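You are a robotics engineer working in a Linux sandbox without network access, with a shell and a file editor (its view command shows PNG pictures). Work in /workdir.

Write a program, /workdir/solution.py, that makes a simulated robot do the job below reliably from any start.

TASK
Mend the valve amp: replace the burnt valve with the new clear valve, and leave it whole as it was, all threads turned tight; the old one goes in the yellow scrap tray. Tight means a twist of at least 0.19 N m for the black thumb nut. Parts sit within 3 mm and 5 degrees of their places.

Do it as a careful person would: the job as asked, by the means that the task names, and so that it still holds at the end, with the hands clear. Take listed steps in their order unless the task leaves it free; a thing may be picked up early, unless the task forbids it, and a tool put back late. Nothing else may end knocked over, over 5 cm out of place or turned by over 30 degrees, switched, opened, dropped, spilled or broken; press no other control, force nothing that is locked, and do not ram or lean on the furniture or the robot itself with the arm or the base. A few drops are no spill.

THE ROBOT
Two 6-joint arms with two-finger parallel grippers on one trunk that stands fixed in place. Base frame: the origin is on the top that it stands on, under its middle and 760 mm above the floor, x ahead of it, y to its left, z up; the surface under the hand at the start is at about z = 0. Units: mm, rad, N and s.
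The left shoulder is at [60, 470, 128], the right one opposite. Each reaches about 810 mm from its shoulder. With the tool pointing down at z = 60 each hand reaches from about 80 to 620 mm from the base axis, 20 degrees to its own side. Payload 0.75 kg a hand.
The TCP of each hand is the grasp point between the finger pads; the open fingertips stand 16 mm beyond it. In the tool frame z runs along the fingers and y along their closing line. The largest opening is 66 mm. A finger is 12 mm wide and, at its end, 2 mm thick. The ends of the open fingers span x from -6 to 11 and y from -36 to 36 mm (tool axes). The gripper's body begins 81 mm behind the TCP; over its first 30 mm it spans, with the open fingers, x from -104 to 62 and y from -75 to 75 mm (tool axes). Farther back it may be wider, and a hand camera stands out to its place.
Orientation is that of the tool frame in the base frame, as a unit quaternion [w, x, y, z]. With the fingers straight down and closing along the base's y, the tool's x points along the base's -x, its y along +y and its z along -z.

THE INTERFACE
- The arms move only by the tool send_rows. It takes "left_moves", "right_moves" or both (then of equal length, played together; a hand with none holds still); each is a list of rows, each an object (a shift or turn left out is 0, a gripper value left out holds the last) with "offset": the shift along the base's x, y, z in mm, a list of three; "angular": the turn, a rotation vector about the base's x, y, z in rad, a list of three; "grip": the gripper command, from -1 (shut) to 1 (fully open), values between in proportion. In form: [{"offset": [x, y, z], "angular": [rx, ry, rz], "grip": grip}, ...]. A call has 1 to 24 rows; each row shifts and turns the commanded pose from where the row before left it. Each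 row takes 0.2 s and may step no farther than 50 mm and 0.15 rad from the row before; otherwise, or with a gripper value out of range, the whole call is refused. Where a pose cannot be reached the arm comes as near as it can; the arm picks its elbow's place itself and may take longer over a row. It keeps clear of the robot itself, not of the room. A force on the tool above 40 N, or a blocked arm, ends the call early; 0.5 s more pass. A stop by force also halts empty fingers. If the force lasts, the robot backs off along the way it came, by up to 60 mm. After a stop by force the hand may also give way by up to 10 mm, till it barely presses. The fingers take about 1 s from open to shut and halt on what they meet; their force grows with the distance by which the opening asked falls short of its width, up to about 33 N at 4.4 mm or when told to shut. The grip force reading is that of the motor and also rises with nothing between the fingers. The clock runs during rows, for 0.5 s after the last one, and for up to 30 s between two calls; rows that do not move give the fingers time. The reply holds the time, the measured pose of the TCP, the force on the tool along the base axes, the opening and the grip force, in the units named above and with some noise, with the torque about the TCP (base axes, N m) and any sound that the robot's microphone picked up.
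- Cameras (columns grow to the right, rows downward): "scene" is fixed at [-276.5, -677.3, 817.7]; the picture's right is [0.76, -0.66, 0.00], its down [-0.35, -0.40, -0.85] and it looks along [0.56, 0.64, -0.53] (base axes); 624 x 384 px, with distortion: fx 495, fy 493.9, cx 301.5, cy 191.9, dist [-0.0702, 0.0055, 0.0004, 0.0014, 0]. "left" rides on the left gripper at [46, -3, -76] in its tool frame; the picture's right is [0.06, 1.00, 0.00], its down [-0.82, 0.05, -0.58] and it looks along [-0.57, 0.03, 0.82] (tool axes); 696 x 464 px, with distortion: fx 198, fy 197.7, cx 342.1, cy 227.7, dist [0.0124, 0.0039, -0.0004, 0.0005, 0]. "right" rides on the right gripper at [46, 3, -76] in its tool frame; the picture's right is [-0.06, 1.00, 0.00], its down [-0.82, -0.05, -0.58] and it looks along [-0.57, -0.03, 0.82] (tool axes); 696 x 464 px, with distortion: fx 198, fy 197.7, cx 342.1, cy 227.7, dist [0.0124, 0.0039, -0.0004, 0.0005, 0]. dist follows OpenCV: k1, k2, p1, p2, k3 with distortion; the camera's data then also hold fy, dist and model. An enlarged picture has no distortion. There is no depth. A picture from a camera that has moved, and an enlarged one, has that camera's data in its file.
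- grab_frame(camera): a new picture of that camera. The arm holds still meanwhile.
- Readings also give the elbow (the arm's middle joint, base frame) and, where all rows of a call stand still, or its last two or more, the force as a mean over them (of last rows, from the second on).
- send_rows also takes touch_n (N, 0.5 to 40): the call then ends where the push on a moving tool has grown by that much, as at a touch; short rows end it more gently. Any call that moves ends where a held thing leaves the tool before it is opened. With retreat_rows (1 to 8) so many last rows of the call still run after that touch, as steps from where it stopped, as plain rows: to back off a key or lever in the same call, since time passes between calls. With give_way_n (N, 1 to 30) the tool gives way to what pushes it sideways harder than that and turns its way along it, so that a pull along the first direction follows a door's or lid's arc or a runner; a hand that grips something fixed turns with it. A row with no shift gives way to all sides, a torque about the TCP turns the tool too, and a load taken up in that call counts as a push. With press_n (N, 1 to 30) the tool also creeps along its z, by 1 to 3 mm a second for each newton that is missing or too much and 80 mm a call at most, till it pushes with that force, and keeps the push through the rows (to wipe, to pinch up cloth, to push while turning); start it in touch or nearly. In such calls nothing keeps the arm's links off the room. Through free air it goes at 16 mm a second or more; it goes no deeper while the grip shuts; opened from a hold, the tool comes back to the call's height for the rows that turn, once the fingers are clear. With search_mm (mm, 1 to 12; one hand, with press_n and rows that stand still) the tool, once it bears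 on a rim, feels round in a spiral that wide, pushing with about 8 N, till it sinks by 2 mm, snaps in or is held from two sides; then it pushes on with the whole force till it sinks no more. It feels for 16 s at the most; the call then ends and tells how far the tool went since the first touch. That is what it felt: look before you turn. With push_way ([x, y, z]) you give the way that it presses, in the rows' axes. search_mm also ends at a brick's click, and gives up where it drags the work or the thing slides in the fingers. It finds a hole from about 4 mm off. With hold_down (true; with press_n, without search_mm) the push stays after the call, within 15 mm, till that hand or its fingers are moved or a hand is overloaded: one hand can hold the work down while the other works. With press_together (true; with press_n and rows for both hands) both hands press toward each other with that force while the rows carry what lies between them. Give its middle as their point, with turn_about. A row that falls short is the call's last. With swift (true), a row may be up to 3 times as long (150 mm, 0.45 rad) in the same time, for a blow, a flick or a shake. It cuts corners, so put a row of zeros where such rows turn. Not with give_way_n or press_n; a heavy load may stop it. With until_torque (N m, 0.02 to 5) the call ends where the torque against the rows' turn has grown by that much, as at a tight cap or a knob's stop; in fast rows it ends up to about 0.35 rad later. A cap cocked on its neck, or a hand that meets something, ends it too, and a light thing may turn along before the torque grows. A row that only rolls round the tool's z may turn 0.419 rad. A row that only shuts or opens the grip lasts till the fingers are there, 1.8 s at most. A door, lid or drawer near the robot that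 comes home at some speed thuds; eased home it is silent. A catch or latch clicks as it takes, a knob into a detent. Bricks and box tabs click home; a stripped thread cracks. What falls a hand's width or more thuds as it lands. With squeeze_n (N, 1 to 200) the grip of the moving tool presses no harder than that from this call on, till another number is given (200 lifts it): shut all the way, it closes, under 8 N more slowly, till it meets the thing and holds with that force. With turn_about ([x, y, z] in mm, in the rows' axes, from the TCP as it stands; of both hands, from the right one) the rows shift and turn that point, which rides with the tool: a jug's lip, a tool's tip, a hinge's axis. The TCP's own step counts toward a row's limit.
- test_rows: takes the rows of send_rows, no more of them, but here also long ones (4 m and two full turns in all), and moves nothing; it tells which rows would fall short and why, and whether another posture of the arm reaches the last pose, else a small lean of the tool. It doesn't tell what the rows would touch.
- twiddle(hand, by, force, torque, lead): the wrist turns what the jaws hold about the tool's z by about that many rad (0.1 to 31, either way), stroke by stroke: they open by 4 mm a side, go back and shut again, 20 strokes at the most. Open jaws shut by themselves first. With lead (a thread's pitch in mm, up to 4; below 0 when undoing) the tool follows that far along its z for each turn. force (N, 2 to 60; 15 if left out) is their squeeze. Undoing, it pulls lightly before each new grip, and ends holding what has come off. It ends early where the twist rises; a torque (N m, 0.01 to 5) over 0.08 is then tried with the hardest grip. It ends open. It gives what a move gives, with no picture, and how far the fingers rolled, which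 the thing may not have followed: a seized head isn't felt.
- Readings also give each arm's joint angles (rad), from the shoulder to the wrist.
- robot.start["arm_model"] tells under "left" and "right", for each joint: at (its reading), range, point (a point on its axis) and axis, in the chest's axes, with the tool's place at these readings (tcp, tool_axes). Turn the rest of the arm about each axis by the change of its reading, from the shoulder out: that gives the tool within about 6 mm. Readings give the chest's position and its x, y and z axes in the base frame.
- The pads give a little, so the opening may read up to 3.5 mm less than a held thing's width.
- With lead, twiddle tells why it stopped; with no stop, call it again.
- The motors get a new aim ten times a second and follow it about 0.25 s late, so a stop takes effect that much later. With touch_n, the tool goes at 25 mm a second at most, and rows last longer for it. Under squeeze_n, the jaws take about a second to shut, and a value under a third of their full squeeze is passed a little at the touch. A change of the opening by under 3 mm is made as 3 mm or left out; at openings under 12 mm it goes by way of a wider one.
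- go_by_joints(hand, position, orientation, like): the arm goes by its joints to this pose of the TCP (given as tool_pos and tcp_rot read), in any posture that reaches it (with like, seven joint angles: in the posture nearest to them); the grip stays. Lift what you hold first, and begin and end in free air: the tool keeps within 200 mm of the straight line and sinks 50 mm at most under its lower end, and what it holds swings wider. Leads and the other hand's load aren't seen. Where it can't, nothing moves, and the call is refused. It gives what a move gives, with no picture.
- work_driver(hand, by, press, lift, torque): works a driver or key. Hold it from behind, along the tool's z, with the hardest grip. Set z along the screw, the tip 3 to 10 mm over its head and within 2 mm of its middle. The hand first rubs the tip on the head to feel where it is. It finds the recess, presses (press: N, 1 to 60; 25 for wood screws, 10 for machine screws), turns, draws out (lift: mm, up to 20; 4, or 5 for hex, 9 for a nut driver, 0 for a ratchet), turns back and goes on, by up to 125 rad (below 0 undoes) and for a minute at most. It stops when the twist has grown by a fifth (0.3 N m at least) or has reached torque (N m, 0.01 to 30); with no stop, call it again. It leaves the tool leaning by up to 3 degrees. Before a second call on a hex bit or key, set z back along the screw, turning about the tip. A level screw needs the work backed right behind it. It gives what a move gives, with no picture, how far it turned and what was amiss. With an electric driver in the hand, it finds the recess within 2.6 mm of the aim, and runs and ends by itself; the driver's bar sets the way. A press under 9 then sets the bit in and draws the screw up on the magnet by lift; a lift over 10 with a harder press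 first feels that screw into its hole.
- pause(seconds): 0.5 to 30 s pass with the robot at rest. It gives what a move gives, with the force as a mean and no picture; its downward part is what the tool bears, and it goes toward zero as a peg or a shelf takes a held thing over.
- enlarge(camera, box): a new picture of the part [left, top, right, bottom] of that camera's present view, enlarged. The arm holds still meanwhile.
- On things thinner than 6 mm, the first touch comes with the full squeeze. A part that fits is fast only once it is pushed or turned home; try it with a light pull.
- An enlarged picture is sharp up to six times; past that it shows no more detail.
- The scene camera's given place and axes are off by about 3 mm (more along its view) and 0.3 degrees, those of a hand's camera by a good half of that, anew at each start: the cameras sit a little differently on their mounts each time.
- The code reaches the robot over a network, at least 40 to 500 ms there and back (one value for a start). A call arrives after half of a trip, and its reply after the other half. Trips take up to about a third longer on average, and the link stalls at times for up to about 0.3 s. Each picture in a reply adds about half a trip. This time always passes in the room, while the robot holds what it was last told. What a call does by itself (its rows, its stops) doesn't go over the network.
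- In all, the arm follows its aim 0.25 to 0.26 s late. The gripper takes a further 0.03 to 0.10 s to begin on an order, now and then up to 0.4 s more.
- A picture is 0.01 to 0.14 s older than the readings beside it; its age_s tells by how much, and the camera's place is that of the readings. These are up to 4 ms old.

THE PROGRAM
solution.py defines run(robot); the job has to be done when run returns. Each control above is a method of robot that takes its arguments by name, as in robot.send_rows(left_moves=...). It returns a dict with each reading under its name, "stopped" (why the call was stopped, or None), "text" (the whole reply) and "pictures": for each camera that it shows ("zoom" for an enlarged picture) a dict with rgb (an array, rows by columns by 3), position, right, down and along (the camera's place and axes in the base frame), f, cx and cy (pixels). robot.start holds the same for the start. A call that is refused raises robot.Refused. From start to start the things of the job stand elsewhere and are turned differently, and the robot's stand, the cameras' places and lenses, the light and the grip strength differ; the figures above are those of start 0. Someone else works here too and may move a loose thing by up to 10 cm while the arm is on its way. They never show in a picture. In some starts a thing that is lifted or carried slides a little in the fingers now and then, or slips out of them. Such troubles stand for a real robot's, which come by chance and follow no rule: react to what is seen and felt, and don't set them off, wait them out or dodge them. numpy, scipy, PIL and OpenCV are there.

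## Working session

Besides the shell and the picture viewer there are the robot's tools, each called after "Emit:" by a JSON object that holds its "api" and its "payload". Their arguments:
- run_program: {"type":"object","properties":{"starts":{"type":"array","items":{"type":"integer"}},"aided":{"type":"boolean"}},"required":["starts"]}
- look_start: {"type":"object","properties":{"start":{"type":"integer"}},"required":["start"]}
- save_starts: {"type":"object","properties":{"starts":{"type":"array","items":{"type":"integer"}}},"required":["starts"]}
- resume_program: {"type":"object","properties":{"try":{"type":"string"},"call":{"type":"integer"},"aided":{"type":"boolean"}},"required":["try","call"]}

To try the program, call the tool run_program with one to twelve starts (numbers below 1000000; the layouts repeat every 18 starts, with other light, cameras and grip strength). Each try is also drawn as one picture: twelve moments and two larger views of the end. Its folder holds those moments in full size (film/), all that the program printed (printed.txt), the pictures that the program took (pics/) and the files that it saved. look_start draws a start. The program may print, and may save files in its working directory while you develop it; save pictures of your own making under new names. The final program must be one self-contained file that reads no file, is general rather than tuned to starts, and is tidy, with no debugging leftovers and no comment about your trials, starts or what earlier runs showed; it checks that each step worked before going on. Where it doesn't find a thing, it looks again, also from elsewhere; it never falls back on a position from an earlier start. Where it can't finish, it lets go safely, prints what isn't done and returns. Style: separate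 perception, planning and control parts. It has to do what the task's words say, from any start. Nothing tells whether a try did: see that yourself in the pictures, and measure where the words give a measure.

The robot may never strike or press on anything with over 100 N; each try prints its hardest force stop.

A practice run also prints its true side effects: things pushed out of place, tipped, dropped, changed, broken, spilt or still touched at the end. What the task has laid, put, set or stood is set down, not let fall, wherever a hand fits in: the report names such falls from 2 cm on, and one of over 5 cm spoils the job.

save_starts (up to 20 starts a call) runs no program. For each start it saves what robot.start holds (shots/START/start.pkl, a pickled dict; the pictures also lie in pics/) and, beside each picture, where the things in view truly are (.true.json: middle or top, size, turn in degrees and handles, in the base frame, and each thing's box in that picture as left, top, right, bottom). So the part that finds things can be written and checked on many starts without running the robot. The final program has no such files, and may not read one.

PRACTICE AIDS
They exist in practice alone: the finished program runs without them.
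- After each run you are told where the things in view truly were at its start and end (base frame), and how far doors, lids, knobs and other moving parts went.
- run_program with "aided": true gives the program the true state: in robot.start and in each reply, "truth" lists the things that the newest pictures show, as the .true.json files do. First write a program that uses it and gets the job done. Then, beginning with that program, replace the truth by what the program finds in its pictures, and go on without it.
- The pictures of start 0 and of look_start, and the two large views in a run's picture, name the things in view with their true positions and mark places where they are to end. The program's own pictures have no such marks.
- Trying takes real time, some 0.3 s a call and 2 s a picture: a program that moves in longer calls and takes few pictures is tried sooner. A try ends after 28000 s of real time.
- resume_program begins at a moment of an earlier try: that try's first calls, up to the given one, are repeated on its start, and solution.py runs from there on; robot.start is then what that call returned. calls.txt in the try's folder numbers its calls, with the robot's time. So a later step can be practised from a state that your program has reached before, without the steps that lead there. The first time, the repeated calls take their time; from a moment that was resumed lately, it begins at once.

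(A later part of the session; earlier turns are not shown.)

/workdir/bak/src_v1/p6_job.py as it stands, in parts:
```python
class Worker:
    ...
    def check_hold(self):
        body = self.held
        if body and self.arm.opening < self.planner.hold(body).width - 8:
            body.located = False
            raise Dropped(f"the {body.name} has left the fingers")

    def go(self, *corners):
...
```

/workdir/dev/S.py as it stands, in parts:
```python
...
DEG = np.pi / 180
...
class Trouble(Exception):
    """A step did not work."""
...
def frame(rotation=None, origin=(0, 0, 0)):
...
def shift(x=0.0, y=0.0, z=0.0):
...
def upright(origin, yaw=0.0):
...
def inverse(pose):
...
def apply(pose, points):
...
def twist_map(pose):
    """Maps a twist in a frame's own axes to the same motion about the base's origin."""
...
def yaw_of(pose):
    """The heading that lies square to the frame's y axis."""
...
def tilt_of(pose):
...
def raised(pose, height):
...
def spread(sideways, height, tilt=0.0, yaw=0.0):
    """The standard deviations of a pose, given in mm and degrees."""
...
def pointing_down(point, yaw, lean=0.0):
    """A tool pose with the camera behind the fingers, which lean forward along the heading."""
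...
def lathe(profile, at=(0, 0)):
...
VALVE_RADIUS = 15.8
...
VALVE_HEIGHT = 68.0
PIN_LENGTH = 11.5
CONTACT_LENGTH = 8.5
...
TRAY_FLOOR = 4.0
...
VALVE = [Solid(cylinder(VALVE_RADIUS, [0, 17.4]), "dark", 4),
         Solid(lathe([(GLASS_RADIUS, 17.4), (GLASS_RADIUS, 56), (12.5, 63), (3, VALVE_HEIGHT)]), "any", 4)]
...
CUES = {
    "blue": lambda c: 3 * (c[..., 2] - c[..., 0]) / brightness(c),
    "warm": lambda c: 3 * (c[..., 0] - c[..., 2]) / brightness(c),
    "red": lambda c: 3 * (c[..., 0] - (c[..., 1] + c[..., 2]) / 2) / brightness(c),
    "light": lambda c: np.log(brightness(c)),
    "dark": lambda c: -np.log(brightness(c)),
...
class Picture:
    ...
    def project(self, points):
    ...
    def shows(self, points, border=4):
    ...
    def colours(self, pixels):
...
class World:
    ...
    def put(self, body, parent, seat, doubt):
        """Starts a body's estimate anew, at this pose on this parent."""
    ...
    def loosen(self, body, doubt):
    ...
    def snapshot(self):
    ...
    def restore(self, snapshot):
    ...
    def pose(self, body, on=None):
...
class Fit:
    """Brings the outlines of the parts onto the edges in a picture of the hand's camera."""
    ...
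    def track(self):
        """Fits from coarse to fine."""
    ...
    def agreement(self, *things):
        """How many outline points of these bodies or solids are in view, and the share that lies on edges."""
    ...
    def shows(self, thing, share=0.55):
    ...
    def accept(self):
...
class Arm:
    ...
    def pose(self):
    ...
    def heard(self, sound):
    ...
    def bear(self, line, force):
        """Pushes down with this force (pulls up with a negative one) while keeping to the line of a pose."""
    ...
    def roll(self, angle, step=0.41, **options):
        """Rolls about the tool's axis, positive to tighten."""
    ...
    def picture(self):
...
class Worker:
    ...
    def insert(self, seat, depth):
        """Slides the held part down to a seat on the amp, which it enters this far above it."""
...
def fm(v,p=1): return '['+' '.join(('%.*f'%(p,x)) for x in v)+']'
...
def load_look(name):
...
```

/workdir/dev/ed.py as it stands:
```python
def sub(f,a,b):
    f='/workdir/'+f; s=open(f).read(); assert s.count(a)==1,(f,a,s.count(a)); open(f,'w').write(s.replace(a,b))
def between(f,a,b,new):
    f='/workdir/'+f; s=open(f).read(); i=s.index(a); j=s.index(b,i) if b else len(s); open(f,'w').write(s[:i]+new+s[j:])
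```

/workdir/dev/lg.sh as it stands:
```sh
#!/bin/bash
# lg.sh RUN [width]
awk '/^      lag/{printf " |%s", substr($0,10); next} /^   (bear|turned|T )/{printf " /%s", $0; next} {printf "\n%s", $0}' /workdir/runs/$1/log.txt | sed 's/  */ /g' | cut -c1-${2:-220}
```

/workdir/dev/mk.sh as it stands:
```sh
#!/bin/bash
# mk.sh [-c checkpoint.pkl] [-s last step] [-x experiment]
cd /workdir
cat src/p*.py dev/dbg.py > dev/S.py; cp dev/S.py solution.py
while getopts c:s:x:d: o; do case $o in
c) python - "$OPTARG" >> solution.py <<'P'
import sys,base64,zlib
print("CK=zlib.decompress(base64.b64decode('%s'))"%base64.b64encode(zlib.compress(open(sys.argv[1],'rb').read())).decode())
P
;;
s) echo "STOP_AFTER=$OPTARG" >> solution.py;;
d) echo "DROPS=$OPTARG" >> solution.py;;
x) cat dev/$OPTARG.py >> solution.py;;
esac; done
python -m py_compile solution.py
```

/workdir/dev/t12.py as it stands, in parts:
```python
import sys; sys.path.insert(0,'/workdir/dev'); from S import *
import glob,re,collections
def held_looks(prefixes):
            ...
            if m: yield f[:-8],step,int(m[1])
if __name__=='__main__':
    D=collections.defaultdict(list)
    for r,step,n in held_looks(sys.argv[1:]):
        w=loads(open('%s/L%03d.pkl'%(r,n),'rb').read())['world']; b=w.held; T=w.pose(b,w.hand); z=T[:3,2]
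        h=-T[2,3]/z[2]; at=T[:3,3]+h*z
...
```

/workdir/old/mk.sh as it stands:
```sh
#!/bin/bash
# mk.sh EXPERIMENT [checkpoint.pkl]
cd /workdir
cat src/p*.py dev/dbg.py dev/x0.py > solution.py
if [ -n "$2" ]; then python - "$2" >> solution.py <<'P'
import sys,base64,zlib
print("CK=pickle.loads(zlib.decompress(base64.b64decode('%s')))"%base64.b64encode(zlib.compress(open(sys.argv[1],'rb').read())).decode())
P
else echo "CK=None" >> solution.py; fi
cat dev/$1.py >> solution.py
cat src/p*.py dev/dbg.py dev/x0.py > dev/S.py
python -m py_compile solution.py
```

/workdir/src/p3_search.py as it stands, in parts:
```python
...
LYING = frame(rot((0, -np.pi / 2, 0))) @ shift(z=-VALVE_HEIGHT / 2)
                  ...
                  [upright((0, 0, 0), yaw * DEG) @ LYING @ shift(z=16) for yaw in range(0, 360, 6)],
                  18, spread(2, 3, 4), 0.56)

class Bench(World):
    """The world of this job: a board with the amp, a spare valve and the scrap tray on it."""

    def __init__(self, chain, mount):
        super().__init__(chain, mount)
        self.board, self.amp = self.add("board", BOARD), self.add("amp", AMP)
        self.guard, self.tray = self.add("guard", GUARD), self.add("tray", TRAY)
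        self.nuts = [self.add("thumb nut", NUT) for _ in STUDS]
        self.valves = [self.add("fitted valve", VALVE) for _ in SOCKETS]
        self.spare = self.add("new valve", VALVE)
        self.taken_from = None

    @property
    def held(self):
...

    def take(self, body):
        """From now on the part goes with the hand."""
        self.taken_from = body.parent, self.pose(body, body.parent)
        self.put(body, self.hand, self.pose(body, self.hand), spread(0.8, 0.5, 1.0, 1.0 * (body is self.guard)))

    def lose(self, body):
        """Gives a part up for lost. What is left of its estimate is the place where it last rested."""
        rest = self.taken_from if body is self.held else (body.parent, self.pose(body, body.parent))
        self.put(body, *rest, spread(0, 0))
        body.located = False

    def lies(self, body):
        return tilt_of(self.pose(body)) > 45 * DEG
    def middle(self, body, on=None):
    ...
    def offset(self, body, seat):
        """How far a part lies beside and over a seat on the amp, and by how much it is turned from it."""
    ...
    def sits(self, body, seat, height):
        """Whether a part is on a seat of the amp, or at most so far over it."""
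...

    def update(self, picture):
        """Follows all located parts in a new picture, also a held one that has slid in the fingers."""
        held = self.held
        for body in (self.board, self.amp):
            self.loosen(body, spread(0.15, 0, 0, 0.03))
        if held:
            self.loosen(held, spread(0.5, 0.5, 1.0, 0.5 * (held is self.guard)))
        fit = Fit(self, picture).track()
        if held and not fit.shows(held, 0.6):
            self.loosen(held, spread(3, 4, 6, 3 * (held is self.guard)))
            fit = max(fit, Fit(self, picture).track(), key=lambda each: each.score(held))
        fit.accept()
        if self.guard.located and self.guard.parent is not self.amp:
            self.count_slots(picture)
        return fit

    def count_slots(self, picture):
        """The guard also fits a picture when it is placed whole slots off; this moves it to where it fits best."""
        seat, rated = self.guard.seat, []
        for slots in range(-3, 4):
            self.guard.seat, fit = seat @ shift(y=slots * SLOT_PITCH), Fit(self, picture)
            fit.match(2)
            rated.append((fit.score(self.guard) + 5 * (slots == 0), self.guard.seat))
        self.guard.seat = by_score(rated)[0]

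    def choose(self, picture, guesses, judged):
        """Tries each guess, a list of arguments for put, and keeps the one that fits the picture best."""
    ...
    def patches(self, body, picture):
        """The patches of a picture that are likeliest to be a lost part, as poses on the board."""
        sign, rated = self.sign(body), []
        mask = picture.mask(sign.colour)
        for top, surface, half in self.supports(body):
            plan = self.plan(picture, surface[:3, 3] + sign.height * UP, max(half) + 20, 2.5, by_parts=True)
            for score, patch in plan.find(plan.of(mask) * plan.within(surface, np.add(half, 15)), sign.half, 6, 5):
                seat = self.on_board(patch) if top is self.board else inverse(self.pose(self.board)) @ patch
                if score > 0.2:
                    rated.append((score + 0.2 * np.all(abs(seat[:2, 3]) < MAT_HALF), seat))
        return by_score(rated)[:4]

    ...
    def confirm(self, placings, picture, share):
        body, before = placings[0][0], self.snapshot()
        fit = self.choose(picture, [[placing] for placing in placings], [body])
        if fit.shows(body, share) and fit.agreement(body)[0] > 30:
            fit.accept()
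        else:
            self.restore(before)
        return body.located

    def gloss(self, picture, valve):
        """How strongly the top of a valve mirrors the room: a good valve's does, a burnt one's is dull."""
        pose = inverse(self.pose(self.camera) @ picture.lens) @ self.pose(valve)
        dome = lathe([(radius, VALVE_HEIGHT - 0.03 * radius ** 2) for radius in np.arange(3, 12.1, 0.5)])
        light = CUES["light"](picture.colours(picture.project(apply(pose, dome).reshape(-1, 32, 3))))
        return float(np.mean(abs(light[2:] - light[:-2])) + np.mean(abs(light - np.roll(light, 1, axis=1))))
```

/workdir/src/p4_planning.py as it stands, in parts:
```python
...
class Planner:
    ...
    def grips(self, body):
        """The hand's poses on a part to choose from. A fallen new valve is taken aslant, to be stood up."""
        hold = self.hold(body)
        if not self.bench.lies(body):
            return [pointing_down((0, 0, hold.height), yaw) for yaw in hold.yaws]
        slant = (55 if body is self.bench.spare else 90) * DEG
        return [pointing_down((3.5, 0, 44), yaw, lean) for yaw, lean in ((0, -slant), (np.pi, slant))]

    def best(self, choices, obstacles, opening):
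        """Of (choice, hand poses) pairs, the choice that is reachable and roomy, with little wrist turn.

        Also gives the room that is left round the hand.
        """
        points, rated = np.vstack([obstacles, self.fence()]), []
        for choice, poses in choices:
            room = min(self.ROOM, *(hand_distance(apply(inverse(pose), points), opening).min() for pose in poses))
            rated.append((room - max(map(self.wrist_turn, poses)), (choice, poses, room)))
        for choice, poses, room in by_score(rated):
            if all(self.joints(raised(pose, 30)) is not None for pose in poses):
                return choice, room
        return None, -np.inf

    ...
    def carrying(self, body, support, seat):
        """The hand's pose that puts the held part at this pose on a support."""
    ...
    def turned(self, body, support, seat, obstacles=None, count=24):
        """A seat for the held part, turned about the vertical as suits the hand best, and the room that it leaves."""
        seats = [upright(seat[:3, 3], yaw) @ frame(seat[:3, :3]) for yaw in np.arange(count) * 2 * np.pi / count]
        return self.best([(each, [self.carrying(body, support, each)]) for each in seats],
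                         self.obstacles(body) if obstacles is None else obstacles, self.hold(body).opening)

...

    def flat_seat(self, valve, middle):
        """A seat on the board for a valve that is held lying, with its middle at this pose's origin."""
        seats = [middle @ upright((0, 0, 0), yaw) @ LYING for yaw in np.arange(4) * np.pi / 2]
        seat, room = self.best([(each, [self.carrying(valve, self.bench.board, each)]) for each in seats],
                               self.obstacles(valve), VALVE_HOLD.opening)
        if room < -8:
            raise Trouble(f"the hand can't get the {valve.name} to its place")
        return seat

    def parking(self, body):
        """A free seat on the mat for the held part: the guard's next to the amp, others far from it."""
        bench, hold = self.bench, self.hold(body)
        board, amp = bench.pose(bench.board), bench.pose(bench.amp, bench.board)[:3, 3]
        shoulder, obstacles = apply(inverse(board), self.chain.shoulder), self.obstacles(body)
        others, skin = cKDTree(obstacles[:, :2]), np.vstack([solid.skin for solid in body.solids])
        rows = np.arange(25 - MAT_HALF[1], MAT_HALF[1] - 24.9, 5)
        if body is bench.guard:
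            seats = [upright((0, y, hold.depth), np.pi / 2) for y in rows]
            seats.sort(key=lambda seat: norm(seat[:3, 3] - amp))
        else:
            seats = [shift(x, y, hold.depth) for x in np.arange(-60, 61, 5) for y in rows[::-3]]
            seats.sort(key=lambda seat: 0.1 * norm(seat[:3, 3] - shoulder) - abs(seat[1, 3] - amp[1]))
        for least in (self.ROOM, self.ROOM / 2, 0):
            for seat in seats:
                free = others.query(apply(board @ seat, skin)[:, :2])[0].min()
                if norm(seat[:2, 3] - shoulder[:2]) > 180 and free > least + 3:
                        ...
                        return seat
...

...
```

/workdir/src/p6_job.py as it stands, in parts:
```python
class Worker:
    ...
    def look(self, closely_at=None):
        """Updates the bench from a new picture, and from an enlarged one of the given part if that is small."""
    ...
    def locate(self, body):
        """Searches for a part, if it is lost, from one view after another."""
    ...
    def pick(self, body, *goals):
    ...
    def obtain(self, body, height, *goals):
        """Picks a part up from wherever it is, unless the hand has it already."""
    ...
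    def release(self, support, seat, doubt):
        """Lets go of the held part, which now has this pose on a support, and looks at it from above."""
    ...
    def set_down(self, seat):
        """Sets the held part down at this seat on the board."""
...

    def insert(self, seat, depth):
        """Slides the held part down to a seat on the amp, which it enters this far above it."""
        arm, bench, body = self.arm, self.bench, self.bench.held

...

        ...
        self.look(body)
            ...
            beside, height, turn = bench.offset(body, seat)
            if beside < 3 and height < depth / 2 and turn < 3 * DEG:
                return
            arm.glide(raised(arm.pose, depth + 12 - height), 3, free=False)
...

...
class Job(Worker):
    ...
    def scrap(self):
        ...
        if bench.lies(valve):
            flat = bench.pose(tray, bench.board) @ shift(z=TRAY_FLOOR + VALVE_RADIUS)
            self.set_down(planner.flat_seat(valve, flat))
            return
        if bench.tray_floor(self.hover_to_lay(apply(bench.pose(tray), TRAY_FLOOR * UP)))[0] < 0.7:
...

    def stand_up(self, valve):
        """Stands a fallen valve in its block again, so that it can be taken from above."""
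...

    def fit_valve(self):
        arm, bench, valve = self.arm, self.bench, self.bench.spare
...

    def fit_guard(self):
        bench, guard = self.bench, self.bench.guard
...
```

```bash
cd /workdir && python - <<'E'
import sys; sys.path.insert(0,'dev')
from ed import *
between('src/p3_search.py','    def take(self, body):','    def lose(','''    def take(self, body):
        """From now on the part goes with the hand, midway between the fingers."""
        self.taken_from, seat = (body.parent, self.pose(body, body.parent)), self.pose(body, self.hand)
        seat[1, 3] = seat[1, 2] * (seat[:3, 2] @ seat[:3, 3])
        self.put(body, self.hand, seat, spread(0.2, 0.5, 0.4, 0.5 * (body is self.guard)))

    def loosen_grip(self, way, swing):
        """Allows for the held part's having slid (mm) and swung (degrees) between the pads."""
        play = twist_map(inverse(self.held.seat)) * (way, 0, way, 0, swing * DEG, 0)
        self.cov[self.held.slot, self.held.slot] += play @ play.T

''')
between('src/p3_search.py','    def update(self, picture):','    def count_slots','''    def update(self, picture):
        """Follows all located parts in a new picture."""
        for body in (self.board, self.amp):
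            self.loosen(body, spread(0.15, 0, 0, 0.03))
        fit = self.follow_held(picture) if self.held else Fit(self, picture).track()
        fit.accept()
        if self.guard.located and self.guard.parent is not self.amp:
            self.count_slots(picture)
        return fit

    def follow_held(self, picture):
        """Fits a picture with the held part as it was, or slid down the fingers if that fits clearly better."""
        self.loosen_grip(0.4, 0.6)
        body, before, fit = self.held, self.snapshot(), Fit(self, picture).track()
        share, seat = fit.agreement(body)[1], self.pose(body, self.hand)
        if share < 0.8:
            doubt = spread(0.2, 1.5, 0.4, 0.5 * (body is self.guard))
            slid = self.choose(picture, [[(body, self.hand, shift(z=way) @ seat, doubt)] for way in (2, 5, 8)], [body])
            if slid.shows(body, share + 0.12):
                return slid
            self.restore(before)
        return fit

''')
E
bash dev/mk.sh; cat > dev/t13.py <<'E'
import sys; sys.path.insert(0,'/workdir/dev'); from t12 import *
from multiprocessing import Pool
def desc(T):
    z=T[:3,2]; h=-T[2,3]/z[2]; foot=apply(T,(0,0,-11.5)); return np.r_[foot[:2],h]
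def one(a):
    (r,step),ns=a; res=[]
    for delta in DELTAS:
        seat=None; out=[]
        for i,n in enumerate(ns[:5]):
            w,p=load_look('%s/L%03d'%(r,n)); b=w.held
            if seat is None: w.take(b); base=desc(w.pose(b,w.hand))
            else:
                if i==1: seat=shift(z=-delta)@seat
                w.put(b,w.hand,seat,np.zeros(6)); w.cov[b.slot,b.slot]=cov
            f=w.update(p); seat=w.pose(b,w.hand); cov=w.cov[b.slot,b.slot].copy(); out.append('%.2f'%f.agreement(b)[1])
        res.append(fm(desc(seat)-base)+(' '.join(out) if delta==0 else ''))
    return '%s s%d '%(r[5:],step)+'  '.join(res)
DELTAS=eval(sys.argv[2])
if __name__=='__main__':
    D=collections.defaultdict(list)
    for r,step,n in held_looks(sys.argv[3:]):
        if step in eval(sys.argv[1]): D[(r,step)].append(n)
    for o in Pool(2).imap(one,D.items()): print(o,flush=True)
E
export OMP_NUM_THREADS=1 OPENBLAS_NUM_THREADS=1; time python dev/t13.py "(7,)" "(0,3,6.5)" 033 036
```

```text
033_start10 s7 [0.6 0.1 6.2]0.76 0.64 0.52 0.60 0.79  [1.1 0.2 3.0]  [1.1 0.2 2.5]
033_start14 s7 [-0.6 -0.1 -0.1]0.63 0.81 0.93 0.87 0.92  [-0.6 -0.1 -0.0]  [-0.6 -0.1 -0.2]
033_start17 s7 [-0.9 -0.1 -0.3]0.78 0.74 0.92 0.76 0.93  [-0.9 -0.1 -0.3]  [-0.9 -0.1 -0.2]
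036_start101 s7 [-0.2 0.0 -0.9]0.74 0.93 0.94 0.91 0.95  [-0.2 0.0 -1.0]  [-0.2 0.0 -0.9]
036_start102 s7 [1.3 -0.1 0.5]0.42 0.64 0.90 0.79 0.91  [1.3 -0.1 0.8]  [1.2 0.0 0.5]
036_start103 s7 [-0.4 0.3 2.3]0.77 0.93 0.93 0.82 0.93  [-0.4 0.3 2.3]  [-0.5 0.3 2.1]
036_start104 s7 [-0.1 -0.1 0.1]0.77 0.79 0.92 0.78 0.93  [-0.1 -0.1 0.2]  [-0.1 -0.1 0.2]
036_start105 s7 [-0.5 0.2 0.1]0.67 0.85 0.95 0.83 0.89  [-0.5 0.3 0.0]  [-0.6 0.3 -0.0]
036_start106 s7 [-1.2 0.1 -0.4]0.83 0.85 0.94 0.83 0.93  [-1.2 0.2 -0.3]  [-1.2 0.2 -0.5]
036_start107 s7 [0.7 0.1 0.2]0.73 0.81 0.94 0.92 0.93  [0.7 0.1 0.1]  [0.7 0.1 0.2]
036_start108 s7 [-0.5 -0.0 -0.2]0.64 0.66 0.93 0.86 0.95  [-0.5 0.0 0.0]  [-0.5 -0.0 -0.1]
real	0m31.512s
user	0m56.878s
sys	0m0.258s
```

```bash
cd /workdir && sed -i 's/for way in (2, 5, 8)\], \[body\])/for way in (-3, 2, 5, 8)], [body])/' src/p3_search.py && bash dev/mk.sh && export OMP_NUM_THREADS=1 OPENBLAS_NUM_THREADS=1; python dev/t13.py "(7,)" "(0,1.5,5,9)" 033 036 031; bash dev/lg.sh 033_start10 300 | awk '/STEP 7/{f=1} /STEP 8/{f=0} f' | sed 's/corr \[[^]]*\]//; s/ T \[[^]]*\]//' | grep -E "look|offset|bear|squeeze" | cut -c1-250
```

```text
031_start11 s7 [-0.6 -0.1 0.0]0.88 0.74 0.93 0.79 0.91  [-0.6 -0.1 0.0]  [-0.6 -0.1 -0.0]  [-0.6 -0.0 -0.1]
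031_start12 s7 [-0.4 0.2 0.1]0.89 0.74 0.93 0.89 0.96  [-0.4 0.2 0.1]  [-0.4 0.2 0.1]  [-0.4 0.2 0.0]
031_start13 s7 [0.4 0.0 -0.0]0.92 0.80 0.93 0.88 0.90  [0.4 0.0 -0.3]  [0.4 0.0 0.0]  [0.4 0.0 -0.0]
031_start14 s7 [0.0 -0.1 -0.2]0.61 0.89 0.96 0.83 0.91  [0.0 -0.1 -0.4]  [0.0 -0.1 -0.2]  [0.0 -0.1 -0.3]
031_start15 s7 [0.2 0.2 -0.0]0.88 0.80 0.94 0.88 0.91  [0.1 0.2 -0.3]  [0.2 0.2 -0.0]  [0.2 0.2 -0.1]
031_start16 s7 [-0.1 0.1 1.4]0.94 0.92 0.93 0.92 0.91  [-0.1 0.1 1.6]  [-0.1 0.1 1.6]  [-0.1 0.1 1.5]
031_start17 s7 [0.0 -0.0 -0.3]0.68 0.64 0.89 0.74 0.91  [-0.0 -0.0 -0.6]  [0.0 -0.0 -0.3]  [0.0 -0.0 -0.4]
031_start40 s7 [-0.4 0.2 -0.1]0.75 0.71 0.91 0.79 0.92  [-0.4 0.2 -0.1]  [-0.4 0.2 -0.2]  [-0.4 0.2 -0.2]
031_start9 s7 [0.6 0.1 -0.3]0.70 0.68 0.94 0.82 0.91  [0.6 0.1 -0.3]  [0.6 0.1 -0.3]  [0.6 0.1 -0.4]
033_start10 s7 [1.1 0.2 2.7]0.76 0.64 0.89 0.88 0.95  [1.2 0.2 3.2]  [1.1 0.2 2.5]  [1.1 0.2 2.5]
033_start14 s7 [-0.6 -0.1 -0.1]0.63 0.81 0.93 0.87 0.92  [-0.6 -0.1 -0.3]  [-0.6 -0.1 -0.1]  [-0.6 -0.1 -0.2]
033_start17 s7 [-0.9 -0.1 -0.3]0.78 0.74 0.92 0.76 0.93  [-0.9 -0.1 -0.2]  [-0.9 -0.1 -0.3]  [-0.9 -0.1 -0.3]
036_start101 s7 [-0.2 0.0 -0.9]0.74 0.93 0.94 0.91 0.95  [-0.2 0.0 -1.1]  [-0.2 0.0 -0.9]  [-0.2 0.0 -1.0]
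036_start102 s7 [1.3 -0.1 0.5]0.42 0.64 0.90 0.79 0.91  [1.2 -0.1 0.3]  [1.3 -0.1 0.9]  [1.2 -0.1 0.3]
036_start103 s7 [-0.4 0.3 2.3]0.77 0.93 0.93 0.82 0.93  [-0.5 0.3 2.2]  [-0.5 0.3 2.2]  [-0.5 0.3 1.8]
036_start104 s7 [-0.1 -0.1 0.1]0.77 0.79 0.92 0.78 0.93  [-0.1 -0.1 0.3]  [-0.1 -0.1 0.1]  [-0.1 -0.1 0.1]
036_start105 s7 [-0.5 0.2 0.1]0.67 0.85 0.95 0.83 0.89  [-0.6 0.2 -0.2]  [-0.5 0.3 0.1]  [-0.5 0.3 0.0]
036_start106 s7 [-1.2 0.1 -0.4]0.83 0.85 0.94 0.83 0.93  [-1.2 0.1 -0.6]  [-1.2 0.2 -0.4]  [-1.2 0.2 -0.4]
036_start107 s7 [0.7 0.1 0.2]0.73 0.81 0.94 0.92 0.93  [0.7 0.1 0.2]  [0.7 0.1 0.2]  [0.7 0.1 0.1]
036_start108 s7 [-0.5 -0.0 -0.2]0.64 0.66 0.93 0.86 0.95  [-0.5 -0.0 -0.1]  [-0.5 -0.0 -0.2]  [-0.6 0.0 -0.3]
 offset new 150.3 -48.4 0.0
#216 look board:71/0.73 amp:69/0.99 new:56/0.59 | hand [-46.5 -189.1 114.6 0.5 0.2 -74.8] 
#217 look board:100/0.91 new:200/0.82 | hand [-46.6 -189.1 114.5 0.6 0.2 -74.8] 
#220 look board:66/0.95 amp:64/0.98 new:92/0.53 | hand [-45.3 -181.3 68.4 -0.5 0.1 -74.9] 
#225 1r [0.0 0.0 0.0] 0.00 g0 squeeze_n=200 t 410.1 p [223.1 -30.5 77.5] J6 -0.087 F [-0.2 0.7 0.6] op 27.3 33.3 | [-1 -5 -16 4 9 8]
#228 look board:55/0.82 amp:80/0.95 new:50/0.72 | hand [-46.8 -182.6 103.2 0.6 0.4 -74.9]  | held [-47.2 -182.1 50.5 -0.0 0.1 0.1] grip [0.3 -0.6 52.7 0.6 0.3 -75.0] / T clear valve [218.0, -32.0, 90.0] -90.0 1
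#230 look board:14/1.00 amp:107/0.81 v1:52/0.85 new:51/0.55 | hand [-23.5 -36.4 151.8 0.6 0.3 -74.5]  | held [-23.8 -34.1 99.3 2.8 -1.8 0.5] grip [1.9 0.3 52.6 -2.2 2.1 -75.0] / T clear valve [241.0, 115.0, 136.0] -86.0 1
#231 look board:13/1.00 amp:159/0.82 new:153/0.82 | hand [-23.7 -36.6 151.8 0.7 0.3 -74.6]  | held [-23.9 -34.6 97.7 1.4 -0.5 0.4] grip [0.7 -0.7 54.1 -0.7 0.8 -75.0] / T clear valve [241.0, 115.0, 136.0] -86.0 1
#233 look board:17/0.88 amp:128/0.78 v1:48/0.88 new:49/0.92 | hand [-26.2 -37.5 137.7 -1.2 0.6 -75.4]  | held [-26.9 -37.3 83.5 -1.2 -0.1 -0.4] grip [0.8 -1.3 54.2 -0.0 0.7 -75.0] / T clear valve [238.0, 113.0, 122.0] -87.0 1
#234 look board:14/1.00 amp:125/0.71 new:152/0.96 | hand [-26.4 -37.5 137.6 -1.2 0.7 -75.5]  | held [-27.0 -37.6 82.7 -0.9 0.5 -0.5] grip [0.2 -0.8 54.9 -0.3 0.2 -75.0] / T clear valve [238.0, 113.0, 122.0] -87.0 1
 offset new 0.4 5.6 0.8
#239 look board:15/0.87 amp:141/0.84 v1:51/0.90 new:48/0.85 | hand [-24.8 -36.4 127.0 -0.5 0.2 -74.7]  | held [-25.0 -35.8 72.1 -0.5 -0.3 0.3] grip [0.4 -1.0 54.9 -0.1 0.4 -75.0] / T clear valve [240.0, 114.0, 111.0] -87.0 0
 offset new 0.2 1.1 0.5
#240 2r [-1.4 2.1 -3.2] -0.01 t 432.4 p [243.4 117.5 137.9] J6 -0.258 F [-0.1 0.4 4.4] op 27.3 33.2 | [-1 8 -7 4 11 0] / bear 12 [0.0 -0.1 -9.1 0.0 0.0 0.1]
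#241 2r [-0.5 1.0 -4.3] 0.00 t 433.8 p [243.4 117.7 135.9] J6 -0.258 F [1.1 -1.6 8.0] op 27.3 32.7 | [-1 10 -2 4 9 2] / bear 16 [0.0 -0.3 -7.1 -0.3 -0.1 0.1]
#242 2r [-0.6 0.9 -5.8] 0.00 t 435.1 p [243.7 117.8 134.7] J6 -0.260 F [-0.5 1.3 13.5] op 27.3 32.8 | [1 13 10 3 -2 4] / bear 20 [-0.3 -0.4 -5.9 -0.4 -0.2 0.1]
#243 2r [-0.8 0.9 -4.9] 0.00 t 436.4 p [243.7 117.7 133.7] J6 -0.260 F [0.1 -1.4 20.6] op 27.3 32.6 | [1 17 18 4 -8 6] / bear 24 [-0.3 -0.3 -4.9 -0.3 -0.1 0.1]
#244 2r [-0.9 1.0 -4.7] 0.00 t 437.8 p [243.6 117.8 130.0] J6 -0.260 F [0.2 -1.0 18.3] op 27.3 32.9 {'heard': 'snap'} | [3 19 19 2 -4 8] / bear 28 [-0.2 -0.4 -1.2 -0.2 -0.2 0.1]
#245 2r [0.4 -1.4 0.0] 0.00 t 439.2 p [243.3 118.3 129.9] J6 -0.260 F [0.7 -1.0 21.5] op 27.3 33.0 | [4 23 13 1 -6 10] / bear 24 [0.1 -0.9 -1.1 0.3 0.1 0.1]
#246 2r [3.8 -5.0 22.5] -0.00 t 440.5 p [243.2 118.1 129.9] J6 -0.260 F [-1.2 1.1 -1.5] op 27.3 33.2 | [0 -12 -17 2 7 6] / bear 0 [0.2 -0.7 -1.1 0.3 0.1 0.1]
#247 look board:14/0.93 amp:155/0.81 v1:56/0.89 new:48/0.62 | hand [-24.7 -36.3 118.6 -0.5 0.3 -75.0]  | held [-25.0 -35.7 63.6 -0.3 -0.1 -0.1] grip [0.4 -0.9 54.9 -0.2 0.4 -75.0] / T clear valve [240.0, 114.0, 103.0] -87.0 0
#248 2r [-0.2 0.7 -0.0] -0.00 t 442.9 p [243.2 118.2 129.9] J6 -0.260 F [1.2 -0.1 -1.8] op 27.3 33.1 | [-0 -17 -10 3 -1 4] / bear 0 [0.0 -0.1 0.0 -0.0 0.0 0.0]
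#251 look board:32/0.94 amp:160/0.78 v1:47/0.81 new:52/0.67 | hand [-25.6 -35.5 176.2 -0.8 0.2 -75.3] 
#252 look board:31/1.00 amp:308/0.87 new:180/0.96 | hand [-25.6 -35.5 176.0 -0.7 0.3 -75.3] 
 offset new 0.2 1.0 0.3
```

```bash
cd /workdir && export OMP_NUM_THREADS=1 OPENBLAS_NUM_THREADS=1; timeout 560 python dev/t13.py "(1,3,6,8,9)" "(0,3.5,7)" 036 | cut -c11-
```

```text
01 s1 [-0.3 0.0 0.1]0.88 1.00  [-0.2 0.0 1.5]  [-0.2 0.1 -0.5]
01 s3 [0.1 0.0 2.4]0.94 0.97  [0.0 0.1 3.4]  [0.0 0.1 3.7]
01 s6 [0.2 -0.1 -0.1]0.47 0.35  [0.4 -0.0 4.1]  [0.5 0.0 3.1]
01 s8 [-0.0 0.0 0.2]0.97 0.95 0.97 0.94  [-0.0 0.0 0.1]  [-0.0 0.0 0.2]
01 s9 [-0.4 0.1 2.1]0.95 0.90 0.84 0.95 0.88  [-0.3 0.1 2.0]  [-0.3 0.1 2.0]
02 s1 [-0.5 -0.1 0.0]0.74 0.91  [0.3 -0.1 -2.7]  [-0.2 -0.1 -0.8]
02 s3 [0.5 -0.0 0.1]0.95 0.97  [0.5 -0.0 -1.4]  [0.4 -0.0 -0.5]
02 s6 [-0.0 -0.1 0.0]0.76 0.80  [0.1 -0.1 -0.2]  [0.0 -0.1 0.3]
03 s1 [0.1 0.0 0.0]0.79 1.00  [0.7 0.0 -2.6]  [0.1 0.0 -1.5]
03 s3 [-0.1 -0.0 0.0]0.98 0.97  [-0.0 -0.0 -1.4]  [-0.1 0.0 0.1]
03 s6 [1.4 -0.0 0.1]0.91 0.85  [0.1 0.0 0.3]  [0.1 0.0 0.2]
03 s8 [0.1 -0.1 2.7]0.97 0.95 0.97 0.98 0.97  [0.1 -0.2 2.8]  [0.1 -0.2 2.8]
03 s9 [-0.4 0.0 0.3]0.88 1.00 0.98 0.98 0.97  [-0.5 0.0 0.4]  [-0.4 0.0 0.3]
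04 s1 [0.0 -0.1 0.2]0.84 0.93  [0.1 -0.1 -0.3]  [0.1 -0.1 -1.3]
04 s3 [0.2 -0.2 0.2]0.97 0.99  [0.3 -0.2 -1.2]  [0.2 -0.2 -0.3]
04 s6 [1.5 -0.1 -0.0]0.47 0.64  [0.7 -0.1 0.1]  [0.6 -0.1 0.9]
04 s8 [-0.1 -0.3 0.1]0.97 0.92 0.94 0.98  [-0.1 -0.3 -0.0]  [-0.1 -0.3 0.1]
04 s9 [-0.2 0.1 0.5]0.93 0.95 0.96 0.90 0.95  [-0.1 0.1 0.2]  [-0.1 0.1 0.2]
05 s1 [-0.1 0.0 0.2]0.71 0.81  [-0.2 0.0 0.2]  [-0.2 0.0 0.0]
05 s3 [0.1 -0.0 0.1]0.97 0.96  [0.1 -0.0 -1.3]  [0.0 -0.0 -0.3]
05 s6 [-0.0 -0.0 0.1]0.70 0.69  [0.1 -0.0 0.7]  [0.1 -0.0 0.5]
05 s8 [-0.0 -0.0 4.9]0.96 0.98 0.98 0.98  [-0.0 -0.0 4.9]  [-0.0 -0.0 4.9]
05 s9 [-0.8 0.1 0.4]0.82 0.82 0.96 0.93 0.94  [-0.6 0.1 0.1]  [-0.6 0.1 0.1]
06 s1 [-0.3 0.0 0.0]0.63 0.98  [-0.2 0.0 0.5]  [-0.1 0.0 -1.8]
06 s3 [0.1 0.0 0.3]0.96 0.96  [0.2 0.0 -1.1]  [0.1 0.0 0.4]
06 s6 [-0.1 -0.0 -0.0]0.90 0.71  [-0.0 -0.1 0.4]  [0.0 -0.0 -0.3]
06 s8 [-0.2 0.0 -0.1]0.96 0.98 0.96 0.98  [-0.1 0.0 -0.2]  [-0.2 0.0 -0.1]
06 s9 [-0.6 0.1 0.4]1.00 0.95 0.94 0.95 0.94  [-0.5 0.1 0.3]  [-0.5 0.1 0.3]
07 s1 [0.1 0.0 0.2]0.83 0.95  [0.8 0.0 -2.6]  [0.1 0.0 -1.4]
07 s3 [0.3 -0.0 0.1]0.96 0.97  [0.4 -0.0 -1.3]  [0.3 -0.0 0.2]
07 s6 [0.0 -0.0 -0.0]0.90 0.77  [0.0 -0.0 -0.3]  [0.1 -0.0 -0.4]
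07 s8 [-0.0 0.0 0.3]0.97 0.96 0.95 0.98  [-0.0 0.0 0.1]  [-0.0 0.0 0.3]
07 s9 [0.1 0.1 0.4]0.91 1.00 0.96 0.95 0.96  [0.1 0.1 0.3]  [0.2 0.1 0.3]
08 s1 [-0.3 -0.0 0.1]0.71 0.88  [-0.2 -0.0 -0.4]  [-0.2 -0.0 -0.6]
08 s3 [0.1 -0.0 6.4]0.95 0.97  [0.1 -0.0 6.1]  [0.1 -0.0 6.3]
08 s6 [-0.0 -0.0 -0.0]0.77 0.72  [0.0 -0.0 0.5]  [0.0 -0.0 0.3]
08 s8 [-0.1 -0.1 2.5]0.96 0.95 0.98 0.99  [-0.1 -0.1 2.6]  [-0.1 -0.1 2.6]
08 s9 [-0.7 0.1 0.3]0.86 0.83 0.93 0.93 0.93  [-0.6 0.1 0.2]  [-0.5 0.1 0.1]
```

```bash
cd /workdir && for r in 104 103; do bash dev/lg.sh 036_start$r 300 | awk '/STEP 7/{f=1} /STEP 8/{f=0} f' | sed 's/corr \[[^]]*\]//; s/ T \[[^]]*\]//' | grep -E "held|snap" | cut -c1-250; done
```

```text
#238 look board:55/0.76 amp:54/1.00 new:47/0.79 | hand [-42.3 -184.7 104.0 -0.2 -0.0 -89.7]  | held [-42.6 -185.4 51.2 -0.5 -0.1 0.6] grip [0.3 0.2 52.8 0.2 0.1 -90.3] / T clear valve [219.0, -35.0, 91.0] -90.0 0
#240 look board:25/0.80 amp:116/0.84 v1:52/0.87 new:46/0.74 | hand [-22.9 -35.1 151.9 0.3 -0.2 -90.0]  | held [-23.0 -35.3 99.1 -0.3 -0.3 0.3] grip [0.3 -0.0 52.8 0.5 0.1 -90.3] / T clear valve [241.0, 115.0, 138.0] -84.0 0
#241 look board:15/0.73 amp:117/0.79 new:145/0.92 | hand [-23.1 -35.1 151.9 0.3 -0.2 -90.1]  | held [-23.0 -35.4 99.0 -0.1 -0.2 0.2] grip [0.2 0.2 52.9 0.3 0.1 -90.3] / T clear valve [241.0, 115.0, 138.0] -84.0 0
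#243 look board:17/1.00 amp:138/0.77 v1:59/0.93 new:48/0.81 | hand [-25.2 -35.6 132.6 0.5 0.2 -90.1]  | held [-25.5 -35.6 79.8 -0.0 -0.1 0.2] grip [0.4 -0.0 52.8 0.5 0.3 -90.3] / T clear valve [238.0, 115.0, 119.0] -84.0 1
#244 look amp:100/0.64 new:145/0.93 | hand [-25.3 -35.6 132.6 0.5 0.2 -90.1]  | held [-25.6 -35.7 79.7 0.3 0.1 0.1] grip [0.2 0.3 52.9 0.2 0.1 -90.3] / T clear valve [238.0, 115.0, 119.0] -84.0 1
#252 look board:14/1.00 amp:152/0.80 v1:61/0.98 new:46/0.91 | hand [-24.6 -36.4 124.7 0.6 0.0 -90.3]  | held [-24.9 -36.2 71.8 0.3 -0.1 -0.0] grip [0.4 0.0 52.8 0.2 0.2 -90.3] / T clear valve [239.0, 114.0, 111.0] -84.0 1
#257 2r [-0.7 1.0 -4.0] 0.00 t 460.8 p [241.6 119.0 129.8] J6 -0.579 F [0.6 -1.8 17.9] op 27.3 33.2 {'heard': 'snap'} | [5 21 8 -1 17 4] / bear 28 [-0.0 0.0 -1.0 -0.0 -0.0 0.0]
#260 look board:16/1.00 amp:158/0.75 v1:69/0.99 new:46/0.70 | hand [-24.6 -35.7 116.3 0.3 0.2 -90.3]  | held [-24.9 -35.6 63.5 0.2 0.0 -0.0] grip [0.4 0.1 52.8 0.0 0.2 -90.3] / T clear valve [239.0, 115.0, 103.0] -84.0 0
#231 look board:54/0.80 amp:61/0.90 new:47/0.77 | hand [-42.4 -190.7 105.1 -1.1 -0.4 -75.1]  | held [-42.0 -191.8 52.9 -1.9 -0.7 -0.3] grip [0.2 -0.6 52.3 0.8 0.3 -74.8] / T clear valve [222.0, -41.0, 92.0] -90.0 2
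#233 look board:14/1.00 amp:106/0.68 v1:52/0.79 new:45/0.87 | hand [-22.8 -35.3 156.0 0.8 -0.0 -74.7]  | held [-22.5 -34.5 103.4 -1.0 -0.7 0.2] grip [0.3 -1.7 52.6 1.8 0.7 -74.8] / T clear valve [242.0, 115.0, 140.0] -87.0 1
#234 look board:13/1.00 amp:146/0.83 new:138/0.95 | hand [-23.0 -35.3 155.5 0.8 0.0 -74.8]  | held [-22.2 -34.7 101.9 -0.2 -0.9 0.1] grip [0.1 -0.8 53.6 1.1 0.9 -74.8] / T clear valve [242.0, 115.0, 140.0] -87.0 1
#236 look board:14/0.93 amp:136/0.76 v1:59/0.92 new:44/0.89 | hand [-24.1 -36.4 132.7 0.9 0.7 -74.7]  | held [-24.1 -35.6 78.9 -0.2 -0.4 0.1] grip [0.4 -1.0 53.7 1.2 1.1 -74.8] / T clear valve [241.0, 114.0, 118.0] -87.0 0
#237 look board:13/1.00 amp:150/0.71 new:137/0.93 | hand [-24.3 -36.4 132.7 1.0 0.7 -74.7]  | held [-24.3 -35.6 78.5 0.3 0.1 0.1] grip [-0.0 -0.4 54.2 0.6 0.7 -74.8] / T clear valve [241.0, 114.0, 118.0] -87.0 0
#245 look board:16/0.88 amp:142/0.77 v1:56/0.91 new:46/0.65 | hand [-24.5 -38.3 125.5 1.1 0.6 -74.7]  | held [-24.6 -37.0 71.4 0.8 -0.2 0.1] grip [0.3 -0.6 54.1 0.4 0.8 -74.8] / T clear valve [240.0, 113.0, 110.0] -87.0 2
#250 2r [-1.0 1.2 -4.1] -0.00 t 336.3 p [239.7 117.5 128.0] J6 -0.244 F [1.6 -2.1 17.6] op 27.1 33.0 {'heard': 'snap'} | [3 25 9 -1 19 -4] / bear 28 [-0.1 -0.5 -0.8 -0.4 -0.1 -0.2]
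#253 look board:14/0.86 amp:153/0.80 v1:61/0.92 new:45/0.78 | hand [-24.9 -36.2 117.4 0.6 0.8 -74.8]  | held [-25.0 -35.7 63.3 0.1 -0.1 0.0] grip [0.2 -0.3 54.1 0.4 0.9 -74.8] / T clear valve [240.0, 114.0, 103.0] -87.0 0
```

```bash
cd /workdir && python - <<'E'
import sys; sys.path.insert(0,'dev')
from ed import *
f='src/p3_search.py'
between(f,'    def loosen_grip(','    def lose(','')
sub(f,'''        self.loosen_grip(0.4, 0.6)
        body, before, fit = self.held, self.snapshot(), Fit(self, picture).track()
''','''        body = self.held
        play = twist_map(inverse(body.seat)) * self.GRIP_PLAY
        self.cov[body.slot, body.slot] += play @ play.T
        before, fit = self.snapshot(), Fit(self, picture).track()
''')
sub(f,'or slid down the fingers','or slid along the fingers')
sub(f,'''the scrap tray on it."""

''','''the scrap tray on it."""

    GRIP_PLAY = np.array([0.4, 0, 1.0, 0, 0.6 * DEG, 0])

''')
sub(f,'''                if score > 0.2:
''','''                taken = any(norm(self.pose(nut)[:3, 3] - patch[:3, 3]) < 25 for nut in self.nuts if nut.located)
                if score > 0.2 and not taken:
''')
sub(f,'18, spread(2, 3, 4), 0.56)','18, np.array([6, 2, 3, 4 * DEG, 12 * DEG, 0]), 0.56)')
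sub(f,'''        if fit.shows(body, share) and fit.agreement(body)[0] > 30:
''','''        mixed_up = body.solids is VALVE and self.lies(body) and self.sooty(picture, body) == (body is self.spare)
        if fit.shows(body, share) and fit.agreement(body)[0] > 30 and not mixed_up:
''')
between(f,'    def gloss(',None,'''    def light_on(self, picture, body, points):
        """The logarithm of the brightness at a grid of points on a part."""
        pose = inverse(self.pose(self.camera) @ picture.lens) @ self.pose(body)
        return CUES["light"](picture.colours(picture.project(apply(pose, points))))

    def gloss(self, picture, valve):
        """How strongly the top of a valve mirrors the room: a good valve's does, a burnt one's is dull."""
        dome = [lathe([(radius, VALVE_HEIGHT - 0.03 * radius ** 2)]) for radius in np.arange(3, 12.1, 0.5)]
        light = self.light_on(picture, valve, dome)
        return float(np.mean(abs(light[2:] - light[:-2])) + np.mean(abs(light - np.roll(light, 1, axis=1))))

    def sooty(self, picture, valve):
        """Whether a lying valve is much darker at its waist than at its top, as a burnt one is."""
        light = self.light_on(picture, valve, [[(13, y, z + d) for y in range(-6, 7) for d in range(-4, 5)]
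                                               for z in (32, 56)])
        waist, top = np.median(light, axis=1)
        return waist < top - 0.45
''')
f='src/p4_planning.py'
between(f,'        slant = (55 if','    def best(','''        slants = np.radians((40, 50, 60) if body is self.bench.spare else (90, 70, 110, 50))
        return [pointing_down((6, 0, height), yaw, way * slant)
                for slant in slants for height in (40, 52) for yaw, way in ((0, -1), (np.pi, 1))]

''')
between(f,'    def flat_seat(','    def parking(','')
f='src/p6_job.py'
sub(f,'''            flat = bench.pose(tray, bench.board) @ shift(z=TRAY_FLOOR + VALVE_RADIUS)
            self.set_down(planner.flat_seat(valve, flat))
''','''            flat = bench.pose(tray, bench.board) @ shift(z=TRAY_FLOOR + VALVE_RADIUS) @ LYING
            self.set_down(planner.seat(valve, bench.board, flat))
''')
sub('src/p4_planning.py','''        seats = [upright(seat[:3, 3], yaw) @ frame(seat[:3, :3]) for yaw in np.arange(count) * 2 * np.pi / count]
''','''        middle = apply(seat, self.bench.middle(body, body))
        seats = [upright(middle, yaw) @ shift(*-middle) @ seat for yaw in np.arange(count) * 2 * np.pi / count]
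''')
sub(f,'''    def insert(self, seat, depth):
        """Slides the held part down to a seat on the amp, which it enters this far above it."""
''','''    def insert(self, seat, depth, proof=lambda: True):
        """Slides the held part down to a seat on the amp, which it enters this far above it.

        It tries again a little to the side as long as the part isn't seen there, or fails the proof.
        """
''')
sub(f,'turn < 3 * DEG:\n                return','turn < 3 * DEG and proof():\n                return')
between(f,'    def fit_valve(self):','    def fit_guard(','''    def press_home(self):
        """Pushes the held valve into the socket, harder and harder till it snaps. True if it went in."""
        arm, bench, valve = self.arm, self.bench, self.bench.held
        seat = self.socket @ upright((0, 0, 0), yaw_of(bench.pose(valve, bench.amp)))
        line, start = self.planner.carrying(valve, bench.amp, seat), arm.pose[2, 3]
        for force in range(12, 65, 4):
            if not arm.bear(line, force) or arm.push > 33:
                break
            if arm.heard("snap"):
                arm.bear(line, force - 4)
                break
        arm.bear(line, 0)
        return arm.pose[2, 3] < start - CONTACT_LENGTH / 2

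    def fit_valve(self):
        bench, valve = self.bench, self.bench.spare
        self.locate(valve)
        if tilt_of(bench.pose(valve, bench.hand if valve is bench.held else None)) > 30 * DEG:
            self.stand_up(valve)
        if bench.sits(valve, self.socket, CONTACT_LENGTH + 1):
            self.pick(valve)
            self.press_home()
        else:
            self.obtain(valve, 15, bench.pose(bench.amp) @ self.socket)
            self.insert(raised(self.socket, CONTACT_LENGTH), PIN_LENGTH - CONTACT_LENGTH, self.press_home)
        self.look()
        self.release(bench.amp, bench.pose(valve, bench.amp), spread(0.5, 1.0, 1.0))
        beside, height, turn = bench.offset(valve, self.socket)
        if beside > 2 or height > 2 or turn > 4 * DEG:
            raise Trouble("the new valve is not home")

''')
E
bash dev/mk.sh -c runs/033_start17/ck196.pkl -s 6 -d "{6:('drop',15)}"
```

```text
(no output)
```

Emit:
{"api": "resume_program", "payload": {"try": "033_start17", "call": 196, "aided": true}}

```text
start 17: the program ran to its end; ended at 361 s after 63 calls; force stops 0; side effects: none; picture: runs/037_start17/film.png
truly, at the start (base frame, mm): red valve amp middle [258.0, 150.0, 88.0], turned -90.0 degrees; steel valve guard middle [240.0, 150.0, 146.0], turned -90.0 degrees; clear valve middle [240.0, 186.0, 103.0], turned -90.0 degrees; clear valve middle [220.0, -35.0, 54.0], turned -90.0 degrees; black thumb nut middle [240.0, 242.0, 158.0], turned -90.0 degrees; black thumb nut middle [240.0, 58.0, 158.0], turned -90.0 degrees; burnt valve middle [240.0, 114.0, 103.0], turned -90.0 degrees; amp scrap top [309.0, -82.0, 15.0], turned -90.0 degrees; music box lid middle [268.0, -630.0, 80.0], turned to -0.0 degrees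 (shut 0.0, open 100.0); coffee mill crank middle [490.0, -383.0, 101.0], turned to 0.0 degrees (shut 0.0, open 360.0); coffee bean jar middle [470.0, -470.0, 50.0], turned -90.0 degrees; music box crank middle [280.0, -657.0, 40.0], turned to 0.0 degrees (shut 0.0, open 360.0); music box middle [270.0, -630.0, 38.0], turned -90.0 degrees; coffee pot middle [270.0, -263.0, 45.0], turned 90.0 degrees; valve amp leaflet middle [464.0, 356.0, 133.0], turned -90.0 degrees; tea glass middle [450.0, -620.0, 43.0], turned 90.0 degrees
truly, at the end (base frame, mm): red valve amp middle [258.0, 150.0, 88.0], turned -90.0 degrees; steel valve guard middle [264.0, 345.0, 18.0], turned 0.0 degrees; clear valve middle [240.0, 186.0, 103.0], turned -90.0 degrees; clear valve middle [220.0, -35.0, 54.0], turned -90.0 degrees; black thumb nut middle [275.0, 421.0, 17.0], turned -113.0 degrees; black thumb nut middle [234.0, 419.0, 17.0], turned -80.0 degrees; burnt valve middle [309.0, -101.0, 33.0], turned -36.0 degrees; amp scrap top [309.0, -82.0, 15.0], turned -90.0 degrees; yellow scrap tray middle [309.0, -82.0, 22.0], turned -90.0 degrees; soda bottle middle [520.0, -60.0, 98.0], turned 90.0 degrees; coffee pot middle [270.0, -263.0, 45.0], turned 90.0 degrees; repair work board middle [265.0, 150.0, 13.0], turned -90.0 degrees; music box lid middle [268.0, -630.0, 80.0], turned to -0.0 degrees (shut 0.0, open 100.0); coffee mill middle [503.0, -290.0, 118.0], turned -90.0 degrees; coffee mill crank middle [490.0, -383.0, 101.0], turned to 0.0 degrees (shut 0.0, open 360.0); coffee bean jar middle [470.0, -470.0, 50.0], turned -90.0 degrees
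truly, parts that move: music box lid turns from 0 (shut) to 100 (open) degrees: -0 at the start, -0 to -0 on the way, -0 at the end; coffee mill crank turns from 0 (shut) to 360 (open) degrees: 0 at the start, 0 to 0 on the way, 0 at the end; music box crank turns from 0 (shut) to 360 (open) degrees: 0 at the start, 0 to 0 on the way, 0 at the end; soda stand head slides from 0 (shut) to 150 (open) mm: 0 at the start, 0 to 0 on the way, 0 at the end; soda siphon stand gas button slides from 0 (shut) to 6 (open) mm: -0 at the start, -0 to -0 on the way, -0 at the end
Trouble: the burnt valve has left the fingers.
```

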